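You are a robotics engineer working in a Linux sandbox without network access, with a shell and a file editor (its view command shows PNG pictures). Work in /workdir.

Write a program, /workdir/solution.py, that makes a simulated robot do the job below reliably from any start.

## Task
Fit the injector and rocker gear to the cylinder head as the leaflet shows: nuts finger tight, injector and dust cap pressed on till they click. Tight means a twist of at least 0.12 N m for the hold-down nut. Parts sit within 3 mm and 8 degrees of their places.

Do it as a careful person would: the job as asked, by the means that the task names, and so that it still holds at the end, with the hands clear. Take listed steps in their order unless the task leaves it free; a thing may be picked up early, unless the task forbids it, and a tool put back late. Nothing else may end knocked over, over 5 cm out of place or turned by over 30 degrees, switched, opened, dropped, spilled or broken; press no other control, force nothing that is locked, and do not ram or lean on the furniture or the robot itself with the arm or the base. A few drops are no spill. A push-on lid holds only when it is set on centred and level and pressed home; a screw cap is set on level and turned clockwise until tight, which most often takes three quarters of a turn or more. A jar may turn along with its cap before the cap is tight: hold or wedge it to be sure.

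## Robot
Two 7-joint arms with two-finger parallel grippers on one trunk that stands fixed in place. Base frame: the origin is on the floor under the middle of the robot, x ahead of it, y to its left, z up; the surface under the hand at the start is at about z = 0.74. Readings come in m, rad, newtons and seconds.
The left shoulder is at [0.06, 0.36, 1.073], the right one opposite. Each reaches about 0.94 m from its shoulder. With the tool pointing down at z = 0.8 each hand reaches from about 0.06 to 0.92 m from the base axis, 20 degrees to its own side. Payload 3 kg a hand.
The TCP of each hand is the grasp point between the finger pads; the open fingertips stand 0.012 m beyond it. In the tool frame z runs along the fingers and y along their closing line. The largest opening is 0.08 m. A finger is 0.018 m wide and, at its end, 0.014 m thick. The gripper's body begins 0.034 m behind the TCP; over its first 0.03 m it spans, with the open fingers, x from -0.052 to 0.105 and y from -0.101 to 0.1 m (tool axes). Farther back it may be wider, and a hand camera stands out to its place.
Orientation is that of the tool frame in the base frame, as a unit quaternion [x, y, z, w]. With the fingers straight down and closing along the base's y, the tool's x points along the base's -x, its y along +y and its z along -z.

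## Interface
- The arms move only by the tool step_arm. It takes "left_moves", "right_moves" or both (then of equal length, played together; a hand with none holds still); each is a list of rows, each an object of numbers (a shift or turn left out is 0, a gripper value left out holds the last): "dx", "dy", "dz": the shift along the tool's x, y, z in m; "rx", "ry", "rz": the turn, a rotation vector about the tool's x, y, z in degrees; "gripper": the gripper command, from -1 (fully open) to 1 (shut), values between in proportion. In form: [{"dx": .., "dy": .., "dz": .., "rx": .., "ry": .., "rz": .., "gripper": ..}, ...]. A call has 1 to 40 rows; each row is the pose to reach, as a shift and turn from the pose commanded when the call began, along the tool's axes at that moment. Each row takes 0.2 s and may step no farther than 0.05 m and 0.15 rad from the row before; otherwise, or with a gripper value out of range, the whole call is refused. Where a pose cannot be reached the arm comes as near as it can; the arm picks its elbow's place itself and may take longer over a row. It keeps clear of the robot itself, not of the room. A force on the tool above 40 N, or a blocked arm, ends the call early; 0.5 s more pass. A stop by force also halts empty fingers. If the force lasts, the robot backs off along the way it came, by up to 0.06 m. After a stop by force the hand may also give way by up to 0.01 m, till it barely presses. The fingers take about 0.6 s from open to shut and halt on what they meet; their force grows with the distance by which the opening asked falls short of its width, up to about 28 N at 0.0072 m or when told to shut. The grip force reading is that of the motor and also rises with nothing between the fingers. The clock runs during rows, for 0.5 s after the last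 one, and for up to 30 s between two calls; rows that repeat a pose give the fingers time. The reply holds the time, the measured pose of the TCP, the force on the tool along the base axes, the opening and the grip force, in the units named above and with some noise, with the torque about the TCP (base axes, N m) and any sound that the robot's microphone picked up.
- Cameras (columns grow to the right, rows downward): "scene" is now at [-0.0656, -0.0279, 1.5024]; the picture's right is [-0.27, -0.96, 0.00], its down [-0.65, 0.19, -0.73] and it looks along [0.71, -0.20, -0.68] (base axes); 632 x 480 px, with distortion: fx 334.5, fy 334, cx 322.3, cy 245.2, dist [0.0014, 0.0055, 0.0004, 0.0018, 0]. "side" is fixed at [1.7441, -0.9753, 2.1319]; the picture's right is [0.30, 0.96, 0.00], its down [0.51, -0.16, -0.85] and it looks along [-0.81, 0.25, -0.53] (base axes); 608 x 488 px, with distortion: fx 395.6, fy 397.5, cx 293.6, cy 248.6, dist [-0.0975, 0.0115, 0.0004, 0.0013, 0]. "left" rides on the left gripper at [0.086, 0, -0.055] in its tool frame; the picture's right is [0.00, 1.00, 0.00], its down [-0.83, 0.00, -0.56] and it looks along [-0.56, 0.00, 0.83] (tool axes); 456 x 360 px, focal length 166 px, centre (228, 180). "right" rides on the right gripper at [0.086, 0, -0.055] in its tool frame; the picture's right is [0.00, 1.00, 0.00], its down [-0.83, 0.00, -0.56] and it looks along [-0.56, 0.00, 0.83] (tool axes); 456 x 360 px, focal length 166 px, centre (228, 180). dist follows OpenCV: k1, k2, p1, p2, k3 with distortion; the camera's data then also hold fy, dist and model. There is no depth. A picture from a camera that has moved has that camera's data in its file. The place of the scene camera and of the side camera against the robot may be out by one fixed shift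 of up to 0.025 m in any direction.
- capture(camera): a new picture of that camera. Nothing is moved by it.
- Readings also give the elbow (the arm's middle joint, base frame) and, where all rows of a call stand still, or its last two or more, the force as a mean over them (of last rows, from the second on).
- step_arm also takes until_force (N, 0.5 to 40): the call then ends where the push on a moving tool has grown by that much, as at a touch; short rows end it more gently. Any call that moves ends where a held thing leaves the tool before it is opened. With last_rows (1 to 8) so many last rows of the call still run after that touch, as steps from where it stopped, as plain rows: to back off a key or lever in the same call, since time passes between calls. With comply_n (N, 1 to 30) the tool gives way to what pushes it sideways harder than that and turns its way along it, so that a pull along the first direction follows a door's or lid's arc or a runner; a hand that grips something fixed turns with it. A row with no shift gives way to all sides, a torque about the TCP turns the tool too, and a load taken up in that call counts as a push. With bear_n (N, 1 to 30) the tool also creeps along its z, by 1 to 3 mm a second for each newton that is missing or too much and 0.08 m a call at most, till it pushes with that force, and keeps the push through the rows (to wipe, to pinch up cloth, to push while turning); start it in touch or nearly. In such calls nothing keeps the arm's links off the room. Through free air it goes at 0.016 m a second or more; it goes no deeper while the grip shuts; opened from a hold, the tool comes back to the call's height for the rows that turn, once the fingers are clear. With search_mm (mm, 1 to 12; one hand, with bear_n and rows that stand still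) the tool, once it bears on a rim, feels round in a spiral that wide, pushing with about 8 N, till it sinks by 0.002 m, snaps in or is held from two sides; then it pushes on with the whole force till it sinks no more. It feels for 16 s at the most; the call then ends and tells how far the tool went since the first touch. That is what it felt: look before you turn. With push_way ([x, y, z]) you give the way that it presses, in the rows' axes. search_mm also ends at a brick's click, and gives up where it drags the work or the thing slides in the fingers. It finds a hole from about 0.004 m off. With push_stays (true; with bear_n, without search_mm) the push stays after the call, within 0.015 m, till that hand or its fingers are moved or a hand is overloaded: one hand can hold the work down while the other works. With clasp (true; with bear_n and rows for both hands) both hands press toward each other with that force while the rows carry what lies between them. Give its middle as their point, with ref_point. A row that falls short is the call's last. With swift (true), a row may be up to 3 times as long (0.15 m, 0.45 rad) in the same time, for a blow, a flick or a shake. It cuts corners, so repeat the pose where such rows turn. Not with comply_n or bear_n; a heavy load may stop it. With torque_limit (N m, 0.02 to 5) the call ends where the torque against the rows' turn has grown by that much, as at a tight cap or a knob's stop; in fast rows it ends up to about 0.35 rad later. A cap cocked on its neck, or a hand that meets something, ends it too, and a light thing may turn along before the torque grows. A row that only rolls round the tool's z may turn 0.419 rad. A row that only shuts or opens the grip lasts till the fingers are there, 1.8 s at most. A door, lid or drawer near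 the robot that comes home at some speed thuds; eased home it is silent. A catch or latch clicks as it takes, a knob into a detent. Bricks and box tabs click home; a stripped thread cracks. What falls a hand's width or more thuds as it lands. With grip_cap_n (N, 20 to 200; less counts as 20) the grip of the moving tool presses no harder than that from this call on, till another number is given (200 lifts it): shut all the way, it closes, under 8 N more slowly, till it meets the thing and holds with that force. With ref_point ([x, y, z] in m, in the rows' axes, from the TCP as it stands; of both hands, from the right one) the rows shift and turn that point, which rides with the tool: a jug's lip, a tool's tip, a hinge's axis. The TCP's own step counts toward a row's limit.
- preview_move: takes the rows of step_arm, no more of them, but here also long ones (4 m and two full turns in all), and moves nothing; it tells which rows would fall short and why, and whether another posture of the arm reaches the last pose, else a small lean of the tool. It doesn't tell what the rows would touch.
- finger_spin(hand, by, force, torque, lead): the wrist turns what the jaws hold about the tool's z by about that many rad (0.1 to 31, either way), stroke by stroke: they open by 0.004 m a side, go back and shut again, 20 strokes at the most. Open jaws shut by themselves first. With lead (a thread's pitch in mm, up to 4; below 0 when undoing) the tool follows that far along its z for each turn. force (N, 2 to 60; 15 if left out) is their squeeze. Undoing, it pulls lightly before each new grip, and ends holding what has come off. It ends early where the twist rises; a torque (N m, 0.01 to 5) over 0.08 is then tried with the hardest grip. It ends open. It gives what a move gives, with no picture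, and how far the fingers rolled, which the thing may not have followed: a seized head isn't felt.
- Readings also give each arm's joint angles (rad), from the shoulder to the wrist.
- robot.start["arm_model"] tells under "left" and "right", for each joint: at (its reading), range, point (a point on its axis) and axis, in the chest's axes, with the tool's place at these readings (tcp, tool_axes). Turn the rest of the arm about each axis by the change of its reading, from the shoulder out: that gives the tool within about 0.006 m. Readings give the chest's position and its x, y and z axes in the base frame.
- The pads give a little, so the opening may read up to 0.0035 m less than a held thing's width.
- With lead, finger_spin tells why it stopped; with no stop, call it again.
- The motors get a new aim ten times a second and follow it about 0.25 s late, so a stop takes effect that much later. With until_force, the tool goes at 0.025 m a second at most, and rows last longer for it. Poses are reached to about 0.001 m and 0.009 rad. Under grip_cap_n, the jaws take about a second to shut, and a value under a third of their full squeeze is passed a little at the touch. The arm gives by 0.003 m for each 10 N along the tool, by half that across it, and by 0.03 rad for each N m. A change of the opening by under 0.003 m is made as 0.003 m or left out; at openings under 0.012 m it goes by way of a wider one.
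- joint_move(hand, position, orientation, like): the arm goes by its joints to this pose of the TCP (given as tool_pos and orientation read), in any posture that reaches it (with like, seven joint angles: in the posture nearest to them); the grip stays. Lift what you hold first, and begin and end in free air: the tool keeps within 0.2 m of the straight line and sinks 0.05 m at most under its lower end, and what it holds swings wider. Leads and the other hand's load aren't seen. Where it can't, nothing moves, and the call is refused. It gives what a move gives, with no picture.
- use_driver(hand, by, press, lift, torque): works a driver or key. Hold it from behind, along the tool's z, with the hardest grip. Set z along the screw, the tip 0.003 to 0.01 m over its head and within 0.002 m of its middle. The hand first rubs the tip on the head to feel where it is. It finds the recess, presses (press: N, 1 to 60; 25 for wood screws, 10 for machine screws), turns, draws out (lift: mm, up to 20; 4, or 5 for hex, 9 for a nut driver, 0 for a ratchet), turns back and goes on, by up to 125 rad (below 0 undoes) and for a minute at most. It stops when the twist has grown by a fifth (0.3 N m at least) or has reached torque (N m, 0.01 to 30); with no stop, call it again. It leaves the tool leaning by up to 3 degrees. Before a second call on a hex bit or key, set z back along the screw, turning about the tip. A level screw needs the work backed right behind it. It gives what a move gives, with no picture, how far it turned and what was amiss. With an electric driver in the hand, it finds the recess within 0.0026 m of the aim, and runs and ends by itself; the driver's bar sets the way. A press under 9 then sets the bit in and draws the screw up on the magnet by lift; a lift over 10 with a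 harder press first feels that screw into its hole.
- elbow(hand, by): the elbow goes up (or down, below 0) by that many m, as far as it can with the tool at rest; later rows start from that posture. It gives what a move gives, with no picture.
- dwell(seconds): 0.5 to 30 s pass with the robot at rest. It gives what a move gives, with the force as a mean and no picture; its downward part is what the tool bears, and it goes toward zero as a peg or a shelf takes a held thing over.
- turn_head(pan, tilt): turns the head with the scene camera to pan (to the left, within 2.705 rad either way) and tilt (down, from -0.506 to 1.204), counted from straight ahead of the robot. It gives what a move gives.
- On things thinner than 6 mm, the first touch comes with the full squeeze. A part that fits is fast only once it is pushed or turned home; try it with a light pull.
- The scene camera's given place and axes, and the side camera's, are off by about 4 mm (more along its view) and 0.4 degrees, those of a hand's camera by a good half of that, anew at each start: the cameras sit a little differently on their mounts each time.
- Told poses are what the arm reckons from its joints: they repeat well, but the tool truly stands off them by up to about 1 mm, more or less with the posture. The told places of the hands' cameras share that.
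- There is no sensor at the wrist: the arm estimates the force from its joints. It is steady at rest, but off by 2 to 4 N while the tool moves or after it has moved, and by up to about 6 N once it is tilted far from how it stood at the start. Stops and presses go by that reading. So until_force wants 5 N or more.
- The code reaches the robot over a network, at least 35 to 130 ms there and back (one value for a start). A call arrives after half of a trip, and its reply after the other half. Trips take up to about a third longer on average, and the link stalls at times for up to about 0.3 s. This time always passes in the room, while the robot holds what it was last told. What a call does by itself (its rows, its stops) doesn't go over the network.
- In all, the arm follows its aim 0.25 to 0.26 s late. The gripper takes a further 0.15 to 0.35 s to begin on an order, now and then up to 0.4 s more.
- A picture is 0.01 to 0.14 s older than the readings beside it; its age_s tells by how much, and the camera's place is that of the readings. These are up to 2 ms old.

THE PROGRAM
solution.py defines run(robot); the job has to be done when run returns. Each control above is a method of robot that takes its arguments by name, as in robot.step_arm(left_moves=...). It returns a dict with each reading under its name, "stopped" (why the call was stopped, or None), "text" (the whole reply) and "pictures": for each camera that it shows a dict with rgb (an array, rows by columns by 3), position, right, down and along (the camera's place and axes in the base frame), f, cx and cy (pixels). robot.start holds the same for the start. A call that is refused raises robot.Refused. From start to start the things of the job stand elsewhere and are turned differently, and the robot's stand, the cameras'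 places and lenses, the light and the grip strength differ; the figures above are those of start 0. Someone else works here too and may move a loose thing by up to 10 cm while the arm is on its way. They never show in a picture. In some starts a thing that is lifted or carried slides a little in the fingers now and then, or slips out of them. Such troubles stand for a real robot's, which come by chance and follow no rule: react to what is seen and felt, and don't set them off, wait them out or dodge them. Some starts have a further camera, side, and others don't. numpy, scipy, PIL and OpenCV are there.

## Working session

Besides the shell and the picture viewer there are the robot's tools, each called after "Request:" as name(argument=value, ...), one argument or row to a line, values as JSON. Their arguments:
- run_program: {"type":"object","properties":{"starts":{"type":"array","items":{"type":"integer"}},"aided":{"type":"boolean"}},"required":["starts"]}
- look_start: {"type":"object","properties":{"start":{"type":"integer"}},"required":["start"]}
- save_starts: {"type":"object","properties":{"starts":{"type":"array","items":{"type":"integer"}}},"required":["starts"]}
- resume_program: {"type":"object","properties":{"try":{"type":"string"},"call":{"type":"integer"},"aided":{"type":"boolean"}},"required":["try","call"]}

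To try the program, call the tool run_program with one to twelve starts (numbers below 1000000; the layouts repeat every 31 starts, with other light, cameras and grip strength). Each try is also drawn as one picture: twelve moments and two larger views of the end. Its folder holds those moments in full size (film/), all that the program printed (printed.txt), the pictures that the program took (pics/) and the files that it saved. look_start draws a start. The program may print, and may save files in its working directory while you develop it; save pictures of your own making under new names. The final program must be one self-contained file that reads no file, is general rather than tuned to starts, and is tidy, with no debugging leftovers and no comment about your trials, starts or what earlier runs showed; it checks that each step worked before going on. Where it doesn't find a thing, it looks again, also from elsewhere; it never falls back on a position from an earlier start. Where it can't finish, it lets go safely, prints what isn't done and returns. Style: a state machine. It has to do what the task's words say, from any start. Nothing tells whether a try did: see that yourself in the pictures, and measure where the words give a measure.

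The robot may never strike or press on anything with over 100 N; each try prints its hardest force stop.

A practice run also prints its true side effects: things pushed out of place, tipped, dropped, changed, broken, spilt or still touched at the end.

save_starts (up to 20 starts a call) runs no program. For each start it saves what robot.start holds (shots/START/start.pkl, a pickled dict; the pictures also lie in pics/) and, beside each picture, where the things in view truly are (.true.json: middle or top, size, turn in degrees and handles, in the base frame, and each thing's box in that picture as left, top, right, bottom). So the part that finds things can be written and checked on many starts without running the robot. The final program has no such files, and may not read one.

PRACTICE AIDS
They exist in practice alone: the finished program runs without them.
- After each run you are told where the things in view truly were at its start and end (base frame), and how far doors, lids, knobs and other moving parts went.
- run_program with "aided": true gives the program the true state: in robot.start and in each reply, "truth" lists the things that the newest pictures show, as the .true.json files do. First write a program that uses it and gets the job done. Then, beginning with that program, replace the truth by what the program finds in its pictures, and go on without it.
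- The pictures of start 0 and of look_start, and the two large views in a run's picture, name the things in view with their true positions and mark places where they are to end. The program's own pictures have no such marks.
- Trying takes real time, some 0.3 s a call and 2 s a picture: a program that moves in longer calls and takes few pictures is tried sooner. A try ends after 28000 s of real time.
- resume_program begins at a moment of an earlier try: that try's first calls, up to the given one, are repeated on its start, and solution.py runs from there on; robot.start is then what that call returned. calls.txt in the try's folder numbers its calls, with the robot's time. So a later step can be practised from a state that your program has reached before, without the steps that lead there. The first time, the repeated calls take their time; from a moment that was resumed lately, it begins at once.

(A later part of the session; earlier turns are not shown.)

Request:
run_program(
  starts=[94,95,99,103,107,111,115,119,120,110],
  aided=true,
)

```text
start 94: the program ran to its end; ended at 1460 s after 641 calls; force stops 0; side effects: none; picture: runs/022_start94/film.png
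truly, at the start (base frame, m): injector clamp middle [0.475, 0.036, 0.746], turned 37.0 degrees; valve bridge middle [0.846, -0.343, 0.747], turned 95.0 degrees; long rocker arm middle [0.82, -0.226, 0.758], turned 130.0 degrees; valve bridge middle [0.821, -0.413, 0.751], turned 110.0 degrees; short rocker arm middle [0.489, -0.148, 0.755], turned 148.0 degrees; rocker pedestal middle [0.454, -0.316, 0.761], turned 75.0 degrees; new injector middle [0.74, 0.245, 0.831], turned -90.0 degrees; dust cap middle [0.627, 0.318, 0.748], turned -5.0 degrees; hold-down nut middle [0.604, 0.368, 0.747], turned 31.0 degrees; hold-down nut middle [0.622, 0.193, 0.754], turned 41.0 degrees; head kit board middle [0.69, 0.19, 0.788], turned -90.0 degrees
truly, at the end (base frame, m): injector clamp middle [0.66, -0.06, 0.888], turned -90.0 degrees; valve bridge middle [0.702, -0.094, 0.9], turned -90.0 degrees; long rocker arm middle [0.74, -0.025, 0.915], turned -90.0 degrees; valve bridge middle [0.677, -0.026, 0.9], turned 89.0 degrees; short rocker arm middle [0.752, -0.094, 0.915], turned -90.0 degrees; rocker pedestal middle [0.766, -0.06, 0.883], turned 90.0 degrees; new injector middle [0.69, -0.06, 0.859], turned -105.0 degrees; dust cap middle [0.69, -0.06, 0.934], turned -10.0 degrees; hold-down nut middle [0.766, -0.094, 0.93], turned 132.0 degrees; hold-down nut middle [0.624, -0.06, 0.9], turned 11.0 degrees; hold-down nut middle [0.766, -0.026, 0.93], turned 13.0 degrees
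Setback: the right arm did not get there (stopped in row 3 (right hand): the held thing left the tool; the commanded pose is now the measured one).
Setback: the left arm did not get there (stopped in row 14 (left hand): the held thing left the tool; the commanded pose is now the measured one).

start 95: the program ran to its end; ended at 1797 s after 887 calls; force stops 0; side effects: none; picture: runs/022_start95/film.png
truly, at the start (base frame, m): injector clamp middle [0.505, 0.044, 0.746], turned -69.0 degrees; valve bridge middle [0.905, -0.168, 0.747], turned -154.0 degrees; long rocker arm middle [0.486, -0.262, 0.754], turned -32.0 degrees; valve bridge middle [0.71, -0.428, 0.755], turned -112.0 degrees; short rocker arm middle [0.737, -0.279, 0.763], turned -109.0 degrees; rocker pedestal middle [0.633, -0.377, 0.769], turned -90.0 degrees; new injector middle [0.74, 0.245, 0.831], turned -90.0 degrees; dust cap middle [0.678, 0.352, 0.748], turned -44.0 degrees; hold-down nut middle [0.816, 0.188, 0.747], turned -163.0 degrees; hold-down nut middle [0.608, 0.165, 0.754], turned -38.0 degrees; hold-down nut middle [0.812, 0.096, 0.747], turned 42.0 degrees; head kit board middle [0.69, 0.19, 0.788], turned -90.0 degrees; head kit board middle [0.695, -0.325, 0.749], turned -90.0 degrees
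truly, at the end (base frame, m): injector clamp middle [0.659, -0.06, 0.888], turned -90.0 degrees; valve bridge middle [0.702, -0.094, 0.9], turned 90.0 degrees; long rocker arm middle [0.74, -0.026, 0.915], turned -90.0 degrees; valve bridge middle [0.678, -0.026, 0.9], turned -91.0 degrees; short rocker arm middle [0.752, -0.094, 0.915], turned -90.0 degrees; rocker pedestal middle [0.766, -0.06, 0.883], turned -90.0 degrees; new injector middle [0.69, -0.06, 0.859], turned -76.0 degrees; dust cap middle [0.69, -0.06, 0.934], turned -77.0 degrees; hold-down nut middle [0.766, -0.094, 0.93], turned 7.0 degrees; hold-down nut middle [0.624, -0.06, 0.9], turned -52.0 degrees; hold-down nut middle [0.766, -0.026, 0.93], turned -48.0 degrees
Setback: the left arm did not get there (stopped in row 11 (left hand): the held thing left the tool; the commanded pose is now the measured one).
Setback: the nut does not lie as it did.

start 99: the program ran to its end; ended at 1346 s after 660 calls; force stops 0; side effects: none; picture: runs/022_start99/film.png
truly, at the start (base frame, m): injector clamp middle [0.597, 0.088, 0.754], turned 3.0 degrees; valve bridge middle [0.883, -0.474, 0.747], turned -19.0 degrees; long rocker arm middle [0.684, -0.366, 0.762], turned -2.0 degrees; valve bridge middle [0.598, -0.541, 0.747], turned 88.0 degrees; short rocker arm middle [0.483, -0.273, 0.755], turned -67.0 degrees; rocker pedestal middle [0.507, -0.377, 0.761], turned 131.0 degrees; new injector middle [0.69, 0.195, 0.831], turned -90.0 degrees; dust cap middle [0.842, -0.076, 0.748], turned 164.0 degrees; hold-down nut middle [0.501, 0.173, 0.747], turned -73.0 degrees; hold-down nut middle [0.793, -0.076, 0.747], turned -1.0 degrees; hold-down nut middle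 [0.647, 0.047, 0.754], turned 28.0 degrees; head kit board middle [0.64, 0.14, 0.788], turned -90.0 degrees; leaflet middle [0.93, 0.243, 0.873], turned -95.0 degrees
truly, at the end (base frame, m): injector clamp middle [0.609, -0.109, 0.888], turned -90.0 degrees; valve bridge middle [0.652, -0.144, 0.9], turned 91.0 degrees; long rocker arm middle [0.69, -0.076, 0.915], turned -90.0 degrees; valve bridge middle [0.627, -0.076, 0.9], turned 90.0 degrees; short rocker arm middle [0.701, -0.144, 0.915], turned -90.0 degrees; rocker pedestal middle [0.716, -0.11, 0.883], turned 90.0 degrees; new injector middle [0.64, -0.11, 0.859], turned -120.0 degrees; dust cap middle [0.813, -0.114, 0.748], turned -175.0 degrees; hold-down nut middle [0.574, -0.11, 0.9], turned -104.0 degrees; hold-down nut middle [0.795, -0.084, 0.747], turned 8.0 degrees; hold-down nut middle [0.716, -0.076, 0.93], turned 15.0 degrees; head kit board middle [0.733, -0.366, 0.749], turned -91.0 degrees; head kit board middle [0.64, 0.14, 0.788], turned -90.0 degrees
Setback: no nut can be gripped where it lies.
Setback: no nut can be gripped where it lies.
Setback: no nut can be gripped where it lies.
Setback: no nut can be gripped where it lies.
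Not done: right rocker nut, dust cap

start 103: the program ran to its end; ended at 2044 s after 951 calls; force stops 0; side effects: none; picture: runs/022_start103/film.png
truly, at the start (base frame, m): injector clamp middle [0.765, 0.218, 0.751], turned 77.0 degrees; valve bridge middle [0.525, -0.176, 0.753], turned 85.0 degrees; long rocker arm middle [0.758, -0.126, 0.755], turned -93.0 degrees; valve bridge middle [0.666, -0.205, 0.755], turned 78.0 degrees; short rocker arm middle [0.862, -0.3, 0.755], turned 59.0 degrees; rocker pedestal middle [0.376, -0.246, 0.761], turned 136.0 degrees; new injector middle [0.69, 0.295, 0.831], turned -90.0 degrees; dust cap middle [0.639, 0.141, 0.755], turned -45.0 degrees; hold-down nut middle [0.654, 0.257, 0.754], turned -78.0 degrees; hold-down nut middle [0.493, 0.164, 0.747], turned 52.0 degrees; hold-down nut middle [0.604, 0.236, 0.754], turned -175.0 degrees; head kit board middle [0.64, -0.269, 0.749], turned -89.0 degrees; head kit board middle [0.64, 0.24, 0.788], turned -90.0 degrees
truly, at the end (base frame, m): injector clamp middle [0.609, -0.01, 0.888], turned -90.0 degrees; valve bridge middle [0.627, 0.024, 0.9], turned 90.0 degrees; long rocker arm middle [0.69, 0.024, 0.915], turned -90.0 degrees; valve bridge middle [0.651, -0.044, 0.9], turned -90.0 degrees; short rocker arm middle [0.702, -0.044, 0.915], turned -90.0 degrees; rocker pedestal middle [0.717, -0.01, 0.883], turned 90.0 degrees; new injector middle [0.64, -0.01, 0.859], turned -120.0 degrees; dust cap middle [0.64, -0.01, 0.934], turned -44.0 degrees; hold-down nut middle [0.716, -0.044, 0.93], turned -112.0 degrees; hold-down nut middle [0.574, -0.01, 0.9], turned 11.0 degrees; hold-down nut middle [0.716, 0.024, 0.93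], turned 130.0 degrees
Setback: no long rocker was found.
Setback: the nut does not lie as it did.

start 107: the program ran to its end; ended at 1158 s after 666 calls; force stops 0; side effects: none; picture: runs/022_start107/film.png
truly, at the start (base frame, m): injector clamp middle [0.397, -0.146, 0.746], turned 144.0 degrees; valve bridge middle [0.421, -0.541, 0.747], turned 177.0 degrees; long rocker arm middle [0.84, -0.434, 0.754], turned 55.0 degrees; valve bridge middle [0.886, -0.574, 0.747], turned -11.0 degrees; short rocker arm middle [0.478, -0.335, 0.755], turned 166.0 degrees; rocker pedestal middle [0.551, -0.715, 0.767], turned 41.0 degrees; new injector middle [0.697, -0.004, 0.831], turned -89.0 degrees; dust cap middle [0.686, -0.173, 0.749], turned 2.0 degrees; hold-down nut middle [0.853, -0.253, 0.747], turned -180.0 degrees; hold-down nut middle [0.516, -0.105, 0.747], turned -112.0 degrees; hold-down nut middle [0.485, -0.436, 0.747], turned 89.0 degrees; head kit board middle [0.648, -0.06, 0.788], turned -89.0 degrees; head kit board middle [0.645, -0.575, 0.749], turned -90.0 degrees
truly, at the end (base frame, m): injector clamp middle [0.609, -0.31, 0.888], turned -90.0 degrees; valve bridge middle [0.628, -0.276, 0.9], turned 89.0 degrees; long rocker arm middle [0.69, -0.276, 0.915], turned -90.0 degrees; valve bridge middle [0.652, -0.344, 0.9], turned -90.0 degrees; short rocker arm middle [0.446, -0.712, 0.756], turned 165.0 degrees; rocker pedestal middle [0.716, -0.31, 0.883], turned 90.0 degrees; new injector middle [0.64, -0.31, 0.859], turned -121.0 degrees; dust cap middle [0.686, -0.173, 0.749], turned 2.0 degrees; hold-down nut middle [0.75, -0.178, 0.747], turned 138.0 degrees; hold-down nut middle [0.516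, -0.105, 0.747], turned -112.0 degrees; hold-down nut middle [0.574, -0.31, 0.9], turned 75.0 degrees; head kit board middle [0.645, -0.575, 0.749], turned -90.0 degrees
Setback: no pedestal can be gripped where it lies.
Setback: the right arm did not get there (stopped in row 4 (right hand): the held thing left the tool; the commanded pose is now the measured one).
Setback: the fingers met something on their way to the short rocker.
Setback: the right arm did not get there (it fell short).
Setback: the right arm did not get there (it fell short).
Setback: the right arm did not get there (it fell short).
Setback: the right arm did not get there (it fell short).
Setback: the right arm did not get there (it fell short).
Setback: the right arm did not get there (it fell short).
Setback: the right arm did not get there (it fell short).
Setback: the right arm did not get there (it fell short).
Setback: the right arm did not get there (it fell short).
Setback: the right arm did not get there (it fell short).
Setback: the right arm did not get there (it fell short).
Setback: the right arm did not get there (it fell short).
Setback: the right arm did not get there (it fell short).
Setback: the right arm did not get there (it fell short).
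Not done: short rocker, left rocker nut, right rocker nut, dust cap

start 111: the program ran to its end; ended at 1725 s after 754 calls; force stops 0; side effects: none; picture: runs/022_start111/film.png
truly, at the start (base frame, m): injector clamp middle [0.569, 0.216, 0.752], turned -162.0 degrees; valve bridge middle [0.722, -0.342, 0.747], turned 48.0 degrees; long rocker arm middle [0.625, -0.067, 0.754], turned -171.0 degrees; valve bridge middle [0.867, -0.357, 0.755], turned -147.0 degrees; short rocker arm middle [0.603, -0.257, 0.755], turned -169.0 degrees; rocker pedestal middle [0.761, -0.498, 0.768], turned 44.0 degrees; new injector middle [0.723, 0.201, 0.831], turned -94.0 degrees; dust cap middle [0.56, -0.04, 0.748], turned -170.0 degrees; hold-down nut middle [0.565, 0.133, 0.751], turned -61.0 degrees; hold-down nut middle [0.641, 0.302, 0.747], turned -32.0 degrees; hold-down nut middle [0.654, 0.259, 0.751], turned -118.0 degrees; head kit board middle [0.669, 0.15, 0.788], turned -94.0 degrees
truly, at the end (base frame, m): injector clamp middle [0.71, -0.11, 0.888], turned -90.0 degrees; valve bridge middle [0.728, -0.076, 0.9], turned 90.0 degrees; long rocker arm middle [0.789, -0.075, 0.915], turned -91.0 degrees; valve bridge middle [0.752, -0.144, 0.9], turned 90.0 degrees; short rocker arm middle [0.802, -0.144, 0.915], turned -90.0 degrees; rocker pedestal middle [0.816, -0.11, 0.883], turned 90.0 degrees; new injector middle [0.74, -0.11, 0.859], turned -60.0 degrees; dust cap middle [0.74, -0.11, 0.934], turned -125.0 degrees; hold-down nut middle [0.674, -0.11, 0.9], turned -108.0 degrees; hold-down nut middle [0.816, -0.076, 0.93], turned -106.0 degrees; hold-down nut middle [0.816, -0.144, 0.93], turned -104.0 degrees
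Setback: the clamp does not lie as it did.
Setback: the right arm did not get there (stopped in row 4 (right hand): the held thing left the tool; the commanded pose is now the measured one).
Setback: the right arm did not get there (stopped in row 4 (right hand): the held thing left the tool; the commanded pose is now the measured one).

start 115: the program ran to its end; ended at 1536 s after 660 calls; force stops 0; side effects: none; picture: runs/022_start115/film.png
truly, at the start (base frame, m): injector clamp middle [0.602, 0.32, 0.754], turned -169.0 degrees; valve bridge middle [0.817, -0.157, 0.747], turned 92.0 degrees; long rocker arm middle [0.667, -0.25, 0.763], turned -90.0 degrees; valve bridge middle [0.482, -0.416, 0.747], turned 176.0 degrees; short rocker arm middle [0.449, -0.186, 0.755], turned -125.0 degrees; rocker pedestal middle [0.766, -0.39, 0.767], turned 38.0 degrees; new injector middle [0.693, 0.285, 0.831], turned -88.0 degrees; dust cap middle [0.502, 0.078, 0.748], turned -12.0 degrees; hold-down nut middle [0.493, 0.235, 0.747], turned 169.0 degrees; hold-down nut middle [0.81, -0.051, 0.747], turned 68.0 degrees; hold-down nut middle [0.66, 0.119, 0.75], turned -178.0 degrees; head kit board middle [0.645, -0.325, 0.749], turned -90.0 degrees; head kit board middle [0.645, 0.228, 0.788], turned -88.0 degrees; leaflet middle [0.921, 0.25, 0.873], turned -87.0 degrees
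truly, at the end (base frame, m): injector clamp middle [0.609, -0.06, 0.888], turned -89.0 degrees; valve bridge middle [0.652, -0.093, 0.9], turned -90.0 degrees; long rocker arm middle [0.69, -0.026, 0.915], turned -90.0 degrees; valve bridge middle [0.627, -0.026, 0.9], turned 89.0 degrees; short rocker arm middle [0.702, -0.093, 0.915], turned -89.0 degrees; rocker pedestal middle [0.716, -0.06, 0.883], turned 90.0 degrees; new injector middle [0.64, -0.06, 0.859], turned -105.0 degrees; dust cap middle [0.64, -0.06, 0.934], turned -19.0 degrees; hold-down nut middle [0.574, -0.06, 0.9], turned 129.0 degrees; hold-down nut middle [0.716, -0.094, 0.93], turned -171.0 degrees; hold-down nut middle [0.716, -0.026, 0.93], turned 131.0 degrees

start 119: the program ran to its end; ended at 823 s after 358 calls; force stops 0; side effects: none; picture: runs/022_start119/film.png
truly, at the start (base frame, m): injector clamp middle [0.759, 0.161, 0.746], turned 146.0 degrees; valve bridge middle [0.927, -0.211, 0.747], turned 83.0 degrees; long rocker arm middle [0.629, -0.303, 0.762], turned -36.0 degrees; valve bridge middle [0.548, -0.528, 0.747], turned 159.0 degrees; short rocker arm middle [0.411, -0.121, 0.755], turned -7.0 degrees; rocker pedestal middle [0.515, -0.421, 0.761], turned -64.0 degrees; new injector middle [0.647, 0.239, 0.831], turned -102.0 degrees; dust cap middle [0.784, 0.028, 0.748], turned -141.0 degrees; hold-down nut middle [0.694, 0.267, 0.754], turned 29.0 degrees; hold-down nut middle [0.494, -0.134, 0.747], turned -115.0 degrees; hold-down nut middle [0.564, 0.308, 0.751], turned -48.0 degrees; head kit board middle [0.586, 0.195, 0.788], turned -102.0 degrees; head kit board middle [0.645, -0.325, 0.749], turned -90.0 degrees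; leaflet middle [0.929, 0.217, 0.873], turned -90.0 degrees
truly, at the end (base frame, m): injector clamp middle [0.609, -0.06, 0.888], turned -90.0 degrees; valve bridge middle [0.927, -0.211, 0.747], turned 83.0 degrees; long rocker arm middle [0.629, -0.303, 0.762], turned -36.0 degrees; valve bridge middle [0.628, -0.026, 0.9], turned 90.0 degrees; short rocker arm middle [0.411, -0.121, 0.755], turned -7.0 degrees; rocker pedestal middle [0.515, -0.421, 0.761], turned -64.0 degrees; new injector middle [0.64, -0.06, 0.859], turned -120.0 degrees; dust cap middle [0.74, 0.064, 0.748], turned -132.0 degrees; hold-down nut middle [0.694, 0.267, 0.754], turned 29.0 degrees; hold-down nut middle [0.574, -0.06, 0.9], turned -105.0 degrees; hold-down nut middle [0.564, 0.308, 0.751], turned -49.0 degrees
Setback: the right arm has no place to look from.
Setback: the right arm has no place to look from.
Setback: the right arm has no place to look from.
Setback: the right arm has no place to look from.
Setback: the right arm has no place to look from.
Setback: the right arm has no place to look from.
Setback: the right arm has no place to look from.
Setback: the right arm has no place to look from.
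Setback: the right arm has no place to look from.
Setback: the right arm has no place to look from.
Setback: the right arm has no place to look from.
Setback: the right arm has no place to look from.
Setback: the right arm has no place to look from.
Not done: right bridge, pedestal, long rocker, short rocker, left rocker nut, right rocker nut, dust cap

start 120: the program ran to its end; ended at 866 s after 474 calls; force stops 0; side effects: none; picture: runs/022_start120/film.png
truly, at the start (base frame, m): injector clamp middle [0.678, 0.226, 0.754], turned -147.0 degrees; valve bridge middle [0.551, -0.025, 0.747], turned -51.0 degrees; long rocker arm middle [0.435, -0.145, 0.754], turned -12.0 degrees; valve bridge middle [0.885, -0.184, 0.747], turned 114.0 degrees; short rocker arm middle [0.749, -0.323, 0.763], turned -118.0 degrees; rocker pedestal middle [0.626, -0.337, 0.769], turned 75.0 degrees; new injector middle [0.706, 0.367, 0.831], turned -76.0 degrees; dust cap middle [0.819, 0.405, 0.748], turned 82.0 degrees; hold-down nut middle [0.667, 0.321, 0.754], turned 92.0 degrees; hold-down nut middle [0.565, 0.053, 0.747], turned 13.0 degrees; head kit board middle [0.695, -0.225, 0.749], turned -90.0 degrees; head kit board middle [0.671, 0.302, 0.788], turned -76.0 degrees
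truly, at the end (base frame, m): injector clamp middle [0.659, 0.041, 0.888], turned -91.0 degrees; valve bridge middle [0.677, 0.074, 0.9], turned -91.0 degrees; long rocker arm middle [0.435, -0.145, 0.754], turned -12.0 degrees; valve bridge middle [0.705, -0.092, 0.747], turned 83.0 degrees; short rocker arm middle [0.749, -0.323, 0.763], turned -118.0 degrees; rocker pedestal middle [0.626, -0.337, 0.769], turned 75.0 degrees; new injector middle [0.69, 0.04, 0.859], turned -105.0 degrees; dust cap middle [0.819, 0.405, 0.748], turned 82.0 degrees; hold-down nut middle [0.624, 0.04, 0.9], turned -104.0 degrees; hold-down nut middle [0.565, 0.053, 0.747], turned 13.0 degrees; hold-down nut middle [0.748, 0.211, 0.751], turned -35.0 degrees
Setback: the right bridge is not on the head.
Setback: no bridge can be gripped where it lies.
Setback: no bridge can be gripped where it lies.
Setback: no bridge can be gripped where it lies.
Not done: right bridge, pedestal, long rocker, short rocker, left rocker nut, right rocker nut, dust cap

start 110: the program ran to its end; ended at 1533 s after 766 calls; force stops 0; side effects: none; picture: runs/022_start110/film.png
truly, at the start (base frame, m): injector clamp middle [0.562, -0.007, 0.75], turned -17.0 degrees; valve bridge middle [0.737, -0.564, 0.755], turned 35.0 degrees; long rocker arm middle [0.437, -0.617, 0.754], turned -60.0 degrees; valve bridge middle [0.694, -0.723, 0.755], turned -15.0 degrees; short rocker arm middle [0.833, -0.477, 0.755], turned 151.0 degrees; rocker pedestal middle [0.778, -0.77, 0.767], turned 83.0 degrees; new injector middle [0.726, -0.03, 0.831], turned -87.0 degrees; dust cap middle [0.708, -0.097, 0.755], turned 85.0 degrees; hold-down nut middle [0.731, -0.203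, 0.749], turned -4.0 degrees; hold-down nut middle [0.444, -0.223, 0.747], turned 57.0 degrees; hold-down nut middle [0.806, -0.047, 0.747], turned 65.0 degrees; head kit board middle [0.679, -0.087, 0.788], turned -87.0 degrees
truly, at the end (base frame, m): injector clamp middle [0.66, -0.36, 0.888], turned -90.0 degrees; valve bridge middle [0.702, -0.394, 0.9], turned 90.0 degrees; long rocker arm middle [0.739, -0.326, 0.915], turned -91.0 degrees; valve bridge middle [0.678, -0.326, 0.9], turned -91.0 degrees; short rocker arm middle [0.751, -0.394, 0.915], turned -90.0 degrees; rocker pedestal middle [0.766, -0.359, 0.883], turned 90.0 degrees; new injector middle [0.69, -0.36, 0.859], turned -120.0 degrees; dust cap middle [0.69, -0.36, 0.934], turned -36.0 degrees; hold-down nut middle [0.624, -0.36, 0.9], turned 10.0 degrees; hold-down nut middle [0.766, -0.326, 0.93], turned 128.0 degrees
Setback: the right arm did not get there (stopped in row 3 (right hand): the held thing left the tool; the commanded pose is now the measured one).
Setback: the fingers have too little room at the nut.
Setback: the dust cap does not lie as it did.
```

```bash
cd /workdir; cat dev/lg.sh; grep -E "^== (choose|inspect|push_out|set_down|find_again)|EXC" runs/022_start99/log.txt | cut -c1-200 | head -70
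```

```text
#!/bin/bash
# lg.sh run from-pattern lines
grep -v -e "see_head" -e "dwell" /workdir/runs/$1/log.txt | sed 's/stops so far: [0-9]*, the hardest at [0-9]* N\( | \)\?//; s/; the commanded pose is now the measured one//; s/(the readings are from after the stop)//' | grep -v -E "^  #[0-9]+ t=[0-9]+ step_a [lr] n=([2-9]|[12][0-9])  pos.* w=[0-9.]+ *$" | grep -A${3:-30} -m1 -- "$2" | cut -c1-${4:-200}
== choose [injector] #203 t=360 cpu=84 mb=226 pic 60
== inspect [injector] #203 t=360 cpu=170 mb=312 pic 60 plan left cost 0.5 pitch 0 x 0 depth 3.2 open 31 seat True lean 0
== push_out [injector] #217 t=412 cpu=170 mb=312 pic 63
== push_out [injector] #238 t=457 cpu=193 mb=312 pic 67
== choose [clamp] #272 t=518 cpu=205 mb=312 pic 72
== inspect [clamp] #272 t=518 cpu=207 mb=312 pic 72 plan left cost 1.4 pitch 4 x -35 depth 3.2 open 29 seat True lean 4
== choose [clamp nut] #307 t=572 cpu=208 mb=312 pic 79
== inspect [clamp nut] #307 t=572 cpu=208 mb=312 pic 79 plan left cost 0.7 pitch 0 x 0 depth 3.2 open 27 seat True lean 0
== choose [left bridge] #349 t=760 cpu=209 mb=312 pic 85
== inspect [left bridge] #349 t=760 cpu=210 mb=312 pic 85 plan right cost 1.5 pitch -12 x -10 depth 3.2 open 27 seat True lean 12
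== choose [right bridge] #381 t=802 cpu=211 mb=312 pic 91
== inspect [right bridge] #381 t=802 cpu=216 mb=312 pic 91 plan right cost 9.3 pitch -24 x -10 depth 1.2 open 41 seat True lean 24
== choose [pedestal] #419 t=846 cpu=217 mb=312 pic 99
== inspect [pedestal] #419 t=846 cpu=218 mb=312 pic 99 plan right cost 0.8 pitch 0 x 0 depth 3.2 open 45 seat True lean 0
== choose [long rocker] #446 t=877 cpu=219 mb=312 pic 105
== inspect [long rocker] #446 t=877 cpu=221 mb=312 pic 105 plan right cost 1.0 pitch 4 x 0 depth 1.2 open 44 seat True lean 1
== choose [short rocker] #477 t=912 cpu=223 mb=312 pic 111
== inspect [short rocker] #477 t=912 cpu=225 mb=312 pic 111 plan right cost 0.1 pitch 0 x 0 depth 3.2 open 44 seat True lean 0
== choose [left rocker nut] #507 t=946 cpu=226 mb=312 pic 117
== inspect [left rocker nut] #507 t=946 cpu=233 mb=312 pic 117 plan left cost 2.7 pitch 0 x 0 depth 3.2 open 27 seat True lean 0
== choose [right rocker nut] #542 t=1150 cpu=234 mb=312 pic 123
  EXC Setback('no nut can be gripped where it lies')
== choose [right rocker nut] #542 t=1150 cpu=240 mb=312 pic 123
== choose [right rocker nut] #580 t=1206 cpu=243 mb=312 pic 135
  EXC Setback('no nut can be gripped where it lies')
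== choose [right rocker nut] #580 t=1206 cpu=258 mb=312 pic 135
== choose [right rocker nut] #619 t=1276 cpu=261 mb=312 pic 147
  EXC Setback('no nut can be gripped where it lies')
== choose [right rocker nut] #619 t=1276 cpu=276 mb=312 pic 147
== choose [right rocker nut] #660 t=1346 cpu=279 mb=312 pic 159
  EXC Setback('no nut can be gripped where it lies')
```

View /workdir/runs/022_start99/film.png

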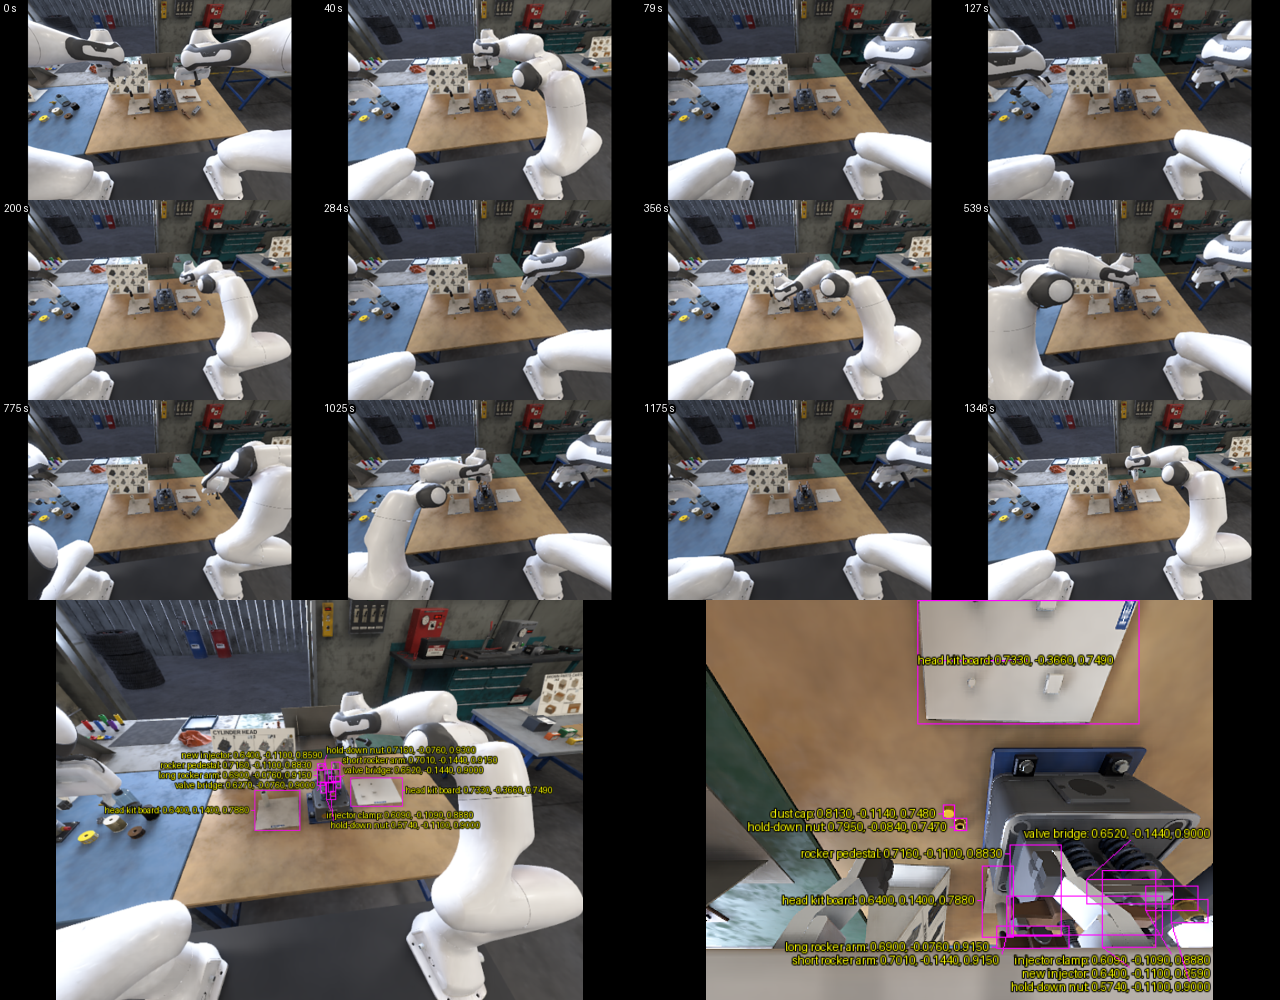

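```bash
cd /workdir && dev/lg.sh 022_start99 "== push_out" 45 230; cat dev/t_rake.py
```

```text
== push_out [injector] #217 t=412 cpu=170 mb=312 pic 63
  see_held injector v[63] sup 0.53  change [-0.3  0.1  0.2][-0.  0. -0.] err [ 0.6  0.3 -0.9] true tilt 29 yaw -132.0
  recognise dust cap v[63] sup 0.68 moved [-0. -0. -0.][-0.   0.  -0.4] at [843.1 -76.1 740. ] lean 0 err [ 1.1 -0.1 -0.8] true tilt 0 yaw 164.0
  #224 t=440 step_a l n=6 {'until_force': 9} pos=[831.3 -13.3 860.2] F=[-1.9, 1.2, -1.8] w=19.7 g=32.6  
  #225 t=443 step_a l n=9 {'until_force': 9} pos=[792.  -23.8 860.8] F=[-0.8, 0.8, -4.1] w=19.7 g=32.8  
  see_held injector v[64] sup 0.58  change [ 0.1 -0.   0.2][ 0.  -0.1  0. ] err [ 0.  -0.5  0.1] true tilt 29 yaw -150.0
  recognise dust cap v[64] sup 0.62 moved [-0.  -0.2 -0. ][-0.  0.  0.] at [824.4 -90.5 740. ] lean 0 err [ 0.4 -0.5 -0.8] true tilt 0 yaw 176.0
  see_held injector v[65] sup 0.57  change [-0.1  0.   0.1][-0.  0. -0.] err [-0.1  0.1 -0.2] true tilt 29 yaw -132.0
  recognise dust cap v[65] sup 0.67 moved [ 0. -0. -0.][-0. -0. -0.] at [824.5 -90.4 740. ] lean 0 err [ 0.5 -0.4 -0.8] true tilt 0 yaw 176.0
  #234 t=453 step_a l n=6 {'until_force': 9} pos=[805.1 -16.3 860.7] F=[-0.3, 0.0, -2.3] w=19.7 g=32.7  
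  #235 t=455 step_a l n=9 {'until_force': 9} pos=[779.1 -48.2 859.9] F=[0.2, 1.2, -2.7] w=19.7 g=32.7  
  see_held injector v[66] sup 0.57  change [-0.1  0.1  0.1][ 0. -0.  0.] err [ 0.3 -0.3 -0.1] true tilt 29 yaw -132.0
  recognise dust cap v[66] sup 0.64 moved [ 0.  -0.1 -0. ][-0.   0.  -0.1] at [ 814.2 -114.1  740. ] lean 0 err [ 1.2 -0.1 -0.8] true tilt 0 yaw -175.0
== push_out [injector] #238 t=457 cpu=193 mb=312 pic 67
  see_held injector v[67] sup 0.62  change [ 0.4 -0.   0.1][ 0.  -0.2  0.1] err [ 0.6 -0.   0.2] true tilt 30 yaw -47.0
  recognise nut v[67] sup 0.49 moved [ 0.4 -1.3  0.1][-0.1 -0.1  2.5] at [783.2 -71.9 750. ] lean 97 err [-3.5  4.7  2.2] true tilt 0 yaw -1.0
  #246 t=481 step_a l n=6 {'until_force': 9} pos=[798.7  -1.9 870.5] F=[-1.0, 0.2, -1.2] w=19.7 g=33.2  
  #247 t=483 step_a l n=9 {'until_force': 9} pos=[785.4 -40.  870.1] F=[-0.3, 1.6, -2.2] w=19.7 g=33.2  
  see_held injector v[68] sup 0.60  change [-0.3  0.2  0.1][0.1 0.  0. ] err [ 0.1 -0.  -0.2] true tilt 21 yaw -10.0
  recognise nut v[68] sup 0.34 moved [0.7 0.  0. ][-0.  -0.   0.1] at [ 818.2 -116.   750.1] lean 99 err [ 17.8 -29.    2.1] true tilt 0 yaw 8.0
== align [injector] #250 t=486 cpu=204 mb=312 pic 69
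  see_held injector v[69] sup 0.49  change [-1.5  0.2 -0.1][ 0.   0.6 -0. ] err [ 0.1  1.4 -0.4] true tilt 1 yaw -120.0
  see_held injector v[70] sup 0.48  change [ 0.2 -0.2 -0. ][-0.1 -0.   0. ] err [-0.2  0.5  0.2] true tilt 1 yaw -120.0
== insert [injector] #262 t=499 cpu=205 mb=312 pic 71 held [ -0.1   0.2 133.1][  0.2 179.2  -0.1]
  #263 t=503 step_a l n=18 {'until_force': 9} pos=[ 640.2 -112.   938.9] F=[0.7, -1.5, -4.4] w=19.7 g=33.2 h=26.1 stopped in row 15 (left hand): touch
  #264 t=504 step_a l n=6 {'until_force': 9} pos=[ 640.1 -111.6  933.2] F=[-0.4, -1.3, -3.3] w=19.7 g=32.6 h=20.4 stopped in row 3 (left hand): touch
  #265 t=508 step_a l n=3 {'bear_n': 10, 'search_mm': 3} pos=[ 639.9 -111.1  914.2] F=[-0.8, 0.6, -0.4] w=19.7 g=33.2 h=1.4 the left tool went since the first touch: [-0.0003, 0.0004, -0.014] | stopped in row 3 (left hand): it san
  #266 t=508 step_a l n=1 {'until_force': 9} pos=[ 639.9 -111.1  914.1] F=[-1.3, 0.9, 2.5] w=19.7 g=32.6 h=1.3 
== press [injector] #266 t=508 cpu=205 mb=312 pic 71
  #267 t=512 step_a l n=15 {'bear_n': 30} pos=[ 640.1 -110.5  912.9] F=[-9.9, 10.0, 26.5] w=19.7 g=33.1 h=0.1 heard: snap
== release [injector] #267 t=512 cpu=205 mb=312 pic 71
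  #268 t=514 step_a l n=1  pos=[ 640.1 -110.4  913. ] F=[-0.5, 0.0, 1.1] w=25.8 g=0.0  
== check [injector] #270 t=517 cpu=205 mb=312 pic 71
  check injector v[71] sup 0.47 moved [-0.   0.1  0. ][ 0.1 -0.4 -0.7] at [ 640.6 -110.1  779.5] lean 0 err [ 0.4  0.5 -0.5] true tilt 0 yaw -120.0
== choose [clamp] #272 t=518 cpu=205 mb=312 pic 72
== inspect [clamp] #272 t=518 cpu=207 mb=312 pic 72 plan left cost 1.4 pitch 4 x -35 depth 3.2 open 29 seat True lean 4
  follow d=0.4 clamp v[72, 73] sup 0.68 moved [2.  0.1 0.1][-0. -0. -0.] at [595.9 119.1 748. ] lean 0 err [ 0.3  0.4 -0.3] true tilt 0 yaw 3.0
== pick [clamp] #278 t=525 cpu=207 mb=312 pic 74
  #282 t=529 step_a l n=5 {'until_force': 12} pos=[597.4  83.9 764.3] F=[-1.0, -0.7, 1.8] w=28.8 g=0.0  
  #283 t=530 step_a l n=1  pos=[597.5  84.  764.3] F=[-1.6, -0.4, 1.3] w=16.8 g=32.9  
  see_held clamp v[74] sup 0.74  change [-0.8  0.1 -0.6][-0.1  0.9 -0.2] err [ 0.2 -0.9 -0.3] true tilt 0 yaw 3.0
== align [clamp] #286 t=532 cpu=207 mb=312 pic 75
  see_held clamp v[75] sup 0.53  change [0.5 0.1 0.5][-0.  -0.5  0.4] err [0.7 0.1 0.2] true tilt 1 yaw -90.0
  see_held clamp v[76] sup 0.53  change [0.1 0.  0.1][-0.  0.  0.] err [ 0.6  0.3 -0.6] true tilt 1 yaw -91.0
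  see_held clamp v[77] sup 0.54  change [ 0. -0.  0.][ 0.   0.  -0.1] err [ 0.  -0.1 -0.3] true tilt 1 yaw -91.0
== insert [clamp] #298 t=544 cpu=207 mb=312 pic 78 held [33.9 -0.2 18.6][-179.7    0.4   -6.8]
exec(open('/workdir/dev/data.py').read())
L=pickle.load(open('/workdir/dev/layouts.pkl','rb')); K={s.kind.name:s.kind for s in STEPS}; SH=dict(LEAFLET=LEAFLET,TUBE=TUBE,A=INJECTOR_BOARD,B=ROCKER_BOARD)
class R: pass
for s in map(int,sys.argv[1:]):
    r=R(); r.start=pickle.load(open(f'/workdir/shots/{s}/start.pkl','rb')); link=Link(r); arms=[Arm(link,n) for n in('left','right')]
    head,fx,P=L[s]; b=Bench(); b.head=head; b.fixtures={SH[n]:f for n,f in fx}; b.parts=[Part(K[n],f) for n,f in P]
    for a in arms:a.head=head
    inj=[p for p in b.parts if p.kind is INJECTOR][0]; t=time.time()
    plans=[Planner([a],inj,STEPS[0],Relief(b.bodies(inj))).best(45) for a in arms]
    print(s,'head',head[:2,3],[(p.arm.name,round(p.cost),round(p.grip.pitch/DEG)) for p in plans if p])
    b.parts.remove(inj)
    for p in b.parts:
        if (p.middle-head[:3,3])[0]<0.1 or abs((p.middle-head[:3,3])[1])>0.25: continue
        t=time.time(); rk=Rake(arms,b,p); need=rk.is_needed(); need and print('  ',p.kind.name,(p.middle-head[:3,3])[:2],need,f'{time.time()-t:.0f}s',flush=True)
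        if need:
            for pl in plans:
                if pl:
                    t=time.time(); held=inverse(pl.grip.tool); g=rk.path[-1] if rk.find_path(pl.arm,held) else None
                    txt=''
                    if g is not None:
                        st=rk.stroke_on_path(pl.arm,held); txt=f'n={len(rk.path)-1} lean {lean_of(st[0]@held)/DEG:.0f} heading {yaw_of(st[0]@DOWN)/DEG:.0f} strain {pl.arm.strain(st[0]):.1f}'
                    print('     ',pl.arm.name,None if g is None else (g-p.middle)[:2]*1000,txt,f'{time.time()-t:.0f}s',flush=True)
```

```bash
cd /workdir && cat src/37_locate.py; cat dev/show_fit.py | head -30; python3 dev/show_fit.py 022_start99 66 67 68
```

```text
LOOSE = (4 * MM, 4 * MM, 3 * MM, 0.15, 0.15, 0.2)
LEANING = (4 * MM, 4 * MM, 1 * MM, 0.02, 0.02, 0.2)
LEVEL = (4 * MM, 4 * MM, 0.4 * MM, 0.002, 0.002, 0.2)
FLOORS = (TABLE, TABLE + BOARD)
LOOKALIKES = ((INJECTOR,), (PEDESTAL,), (CLAMP,), (LONG_ROCKER, SHORT_ROCKER), (BRIDGE,), (NUT, CAP))


def lookalikes(kind):
    return next(kinds for kinds in LOOKALIKES if kind in kinds)


def nearby(bodies, point, radius):
    return [(shape, frame) for shape, frame in bodies if shape.distance(carry(inverse(frame), [point]))[0] < radius]


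def screens(bodies):
    """The bodies as they hide or mimic loose parts, which may lie on the boards."""
    return [(MARKS.get(shape, shape), frame) for shape, frame in bodies]


def yellow_outline(view, point):
    """The convex outline of the yellow patch that lies nearest to the point in a picture."""
    pixel = view.project(point)
    radius = int(28 * MM * view.focal / np.linalg.norm(view.camera[:3, 3] - point))
    corner = np.round(pixel).astype(int) - radius
    if not view.shows(point[None])[0]:
        return None
    patch = cv2.getRectSubPix(view.smooth, (2 * radius + 1,) * 2, (corner + radius).astype(float))
    tint = np.log((patch[..., 1] + 12) / (patch[..., 2] + 12))
    ground = np.percentile(np.r_[tint[0], tint[-1], tint[:, 0], tint[:, -1]], 75)
    contrast = np.percentile(tint, 97) - ground
    yellow = (tint > ground + max(0.35 * contrast, 0.12)).astype(np.uint8)
    outlines = [cv2.convexHull(contour)[:, 0] + corner
                for contour in cv2.findContours(yellow, cv2.RETR_EXTERNAL, cv2.CHAIN_APPROX_NONE)[0]]
    outlines = [outline.astype(np.float32) for outline in outlines]
    return min((outline for outline in outlines if cv2.contourArea(outline) > (0.35 * radius) ** 2),
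               key=lambda outline: np.linalg.norm(centroid(outline) - pixel), default=None)


def centroid(outline):
    moments = cv2.moments(outline)
    return np.array([moments["m10"], moments["m01"]]) / moments["m00"]


def crossing(lines, height, firmly):
    """The point nearest to the lines of sight, held to about that height."""
    firmness = np.diag([1e-6, 1e-6, firmly]) + sum(np.eye(3) - np.outer(ray, ray) for _, ray in lines)
    return np.linalg.solve(firmness, firmly * height * UP + sum(eye - ray * (ray @ eye) for eye, ray in lines))


def settled(kind, frame, relief, margin=0):
    """The pose in which a part comes to rest if it is let down from the given one."""
    centre = carry(frame, kind.centre)
    points = carry(frame, kind.skin) - centre
    clearances = points[:, 2] - relief.heights(points + centre, margin)
    rest = linprog((1, 0, 0), -np.c_[np.ones(len(points)), points[:, :2]], clearances,
                   bounds=((None, None), (-0.25, 0.25), (-0.25, 0.25))).x
    return pose((*centre[:2], rest[0]), (rest[2], -rest[1], 0)) @ shift(*-centre) @ frame


class Scene:
    """Close views of a place, with what is known to stand about it."""

    def __init__(self, views, point, bodies):
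        self.views, self.point, self.bodies, self.screens = views, point, nearby(bodies, point, 0.15), screens(bodies)
        self.ground = Relief([body for body in self.bodies if body[0] in (HEAD, *BOARDS)])

    def fit(self, kind, frame, spread, reaches):
        return Fit(kind.shape, frame, self.views, spread, reaches, self.bodies)

    def credit(self, kind, fit):
        """The merit of a fit, less for one that floats over the ground or sinks into it."""
        skin = carry(fit.frame, kind.skin)
        fault = max(self.ground.headroom(skin, 3), -self.ground.headroom(skin, -3))
        return fit.merit / (1 + (max(fault - 1 * MM, 0) / (3 * MM)) ** 2)

    def at_rest(self, kind, free):
        """The credit and the fit of the part as it would settle, unless the free fit is clearly better."""
        options = [(0.8 * self.credit(kind, free), free)]
        for aside, margin in ((0, 0), (0, -3), (-2 * MM, 0), (2 * MM, 0))[:2 if kind.is_small else 4]:
            frame = settled(kind, free.frame @ shift(y=aside), self.ground, margin)
            rest = self.fit(kind, frame, LEVEL if lean_of(frame) < 0.01 else LEANING, (2.5, 2, 1.5))
            options.append((self.credit(kind, rest), rest))
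        return max(options, key=lambda option: option[0])

    def follow(self, part):
        """The fit of a part that is thought to lie as it did."""
        kind, reaches = part.kind, (part.kind.reaches[0] + 2, *part.kind.reaches, 1.5)
        if kind is INJECTOR and lean_of(part.frame) < 0.5:
            return self.fit(kind, part.frame, (3 * MM, 3 * MM, 1.5 * MM, 0.02, 0.02, 1e-4), reaches)
        spread = LEVEL if lean_of(part.frame) < 0.01 else LEANING
        return self.at_rest(kind, self.fit(kind, part.frame, spread, reaches))[1]

    def recognise(self, kinds):
        """Which of the kinds lies here, and the fit that tells how."""
        guesses = [guess for kind in kinds for guess in self.small_guesses(kind)] if kinds[0].is_small \
            else self.large_guesses(kinds)
        rough = [(odds, kind, self.fit(kind, frame, spread, kind.reaches)) for kind, frame, spread, odds in guesses]
        rough.sort(key=lambda option: -option[0] * self.credit(*option[1:]))
        best = (0, None, None)
        for odds, kind, fit in rough[:5]:
            credit, fit = self.at_rest(kind, fit)
            if credit * odds > best[0]:
                best = (credit * odds, kind, fit)
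        return best[1:]

    def small_guesses(self, kind):
        """The ways in which a nut or a cap may stand, lie or lean on an edge."""
        outlines = [(view, yellow_outline(view, self.point)) for view in self.views]
        lines = [(view.camera[:3, 3], view.rays(centroid(outline))[0])
                 for view, outline in outlines if outline is not None]
        if not lines:
            return
        middle, headings = crossing(lines, self.point[2], 0.02), range(0, 360, 30)
        leans = [(0, 0, 1.0), (180, 0, 0.75)] + [(103 if kind is NUT else 90, heading, 0.9) for heading in headings]
        if np.ptp(self.ground.heights(middle + np.c_[circle(10 * MM), np.zeros(32)])) > 3 * MM:
            leans += [(33, heading, 1.0) for heading in headings]
        for (lean, heading, odds), turn in itertools.product(leans, (0, 20, 40) if kind is NUT else (0,)):
            attitude = spin(z=heading * DEG) @ spin(x=lean * DEG) @ spin(z=turn * DEG) @ shift(*-kind.shape.middle)
            height = middle[2] - self.ground.headroom(middle + carry(attitude, kind.skin) * (0.7, 0.7, 1), 0)
            spread = (*LEANING[:3], *LOOSE[3:]) if lean % 180 else LEVEL
            yield kind, pose(crossing(lines, height, 100)) @ attitude, spread, odds

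    def large_guesses(self, kinds):
        """The ways in which one of the larger parts may lie, by the outlines that show."""
        atlas = Atlas(self.views, self.screens, self.point[:2], (0.03, 0.03), 0.085, 1.5 * MM)
        for roll in kinds[0].rolls:
            headings = np.arange(0, 2 * np.pi if roll else kinds[0].period, 6 * DEG)
            frames = [frame for kind in kinds for frame in atlas.outlines(kind.shape, headings, 2, roll, FLOORS)]
            for kind, frame in itertools.product(kinds, frames):
                for start in (frame, settled(kind, frame, self.ground)):
                    yield kind, start, LOOSE, 0.5 if roll else 1.0


def calibrated_head(head, views):
    """Fits the mount of the camera that took the views, together with the head's pose."""
    mount, results = views[0].mount, []
    for offset in np.vstack([np.zeros(3), 4 * MM * np.eye(3), -4 * MM * np.eye(3)]):
        mount[:] = shift(*offset) @ CAMERA_MOUNT
        fit = Fit(HEAD, head, views, (5 * MM, 5 * MM, 0.5 * MM, 0.001, 0.001, 0.03),
                  (10, 8, 6, 4, 3, 2, 1.5, 1.5), mount_spread=(3 * MM,) * 3 + (0.005,) * 3)
        results.append((fit.support, fit.frame, mount.copy()))
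    support, head, mount[:] = max(results, key=lambda result: result[0])
    return head, support
# usage: show_fit.py run snap... : the snapshots with the logged fits drawn in
exec(open('/workdir/dev/hand_map.py').read())
run=sys.argv[1]; F=pickle.load(open(f'/workdir/runs/{run}/fits.pkl','rb')); ims=[]
size=int(os.environ.get('SIZE',300)); pad=int(os.environ.get('PAD',25))
for k in map(int,sys.argv[2:]):
    d=pickle.load(open(f'/workdir/runs/{run}/snap_{k:03d}.pkl','rb'))
    fits=[f for f in F if k in f[1] and f[0]!='head']
    if not fits: ims.append(label(cv2.resize(pic(d)['rgb'][::-1,::-1],None,fx=size/456,fy=size/456).copy(),f'{k}')); continue
    name,nums,frame,cams=fits[-1]; tool,mount=cams[nums.index(k)]
    v=View(pic(d),d[d['cam']+'_width'],mount); v.tool=tool
    ims.append(label(overlay(v,[(K[name].shape,frame)],size=size,pad=pad),f'{k} {d["tag"]}'))
sheet(ims,int(os.environ.get('COLS',4)))
```

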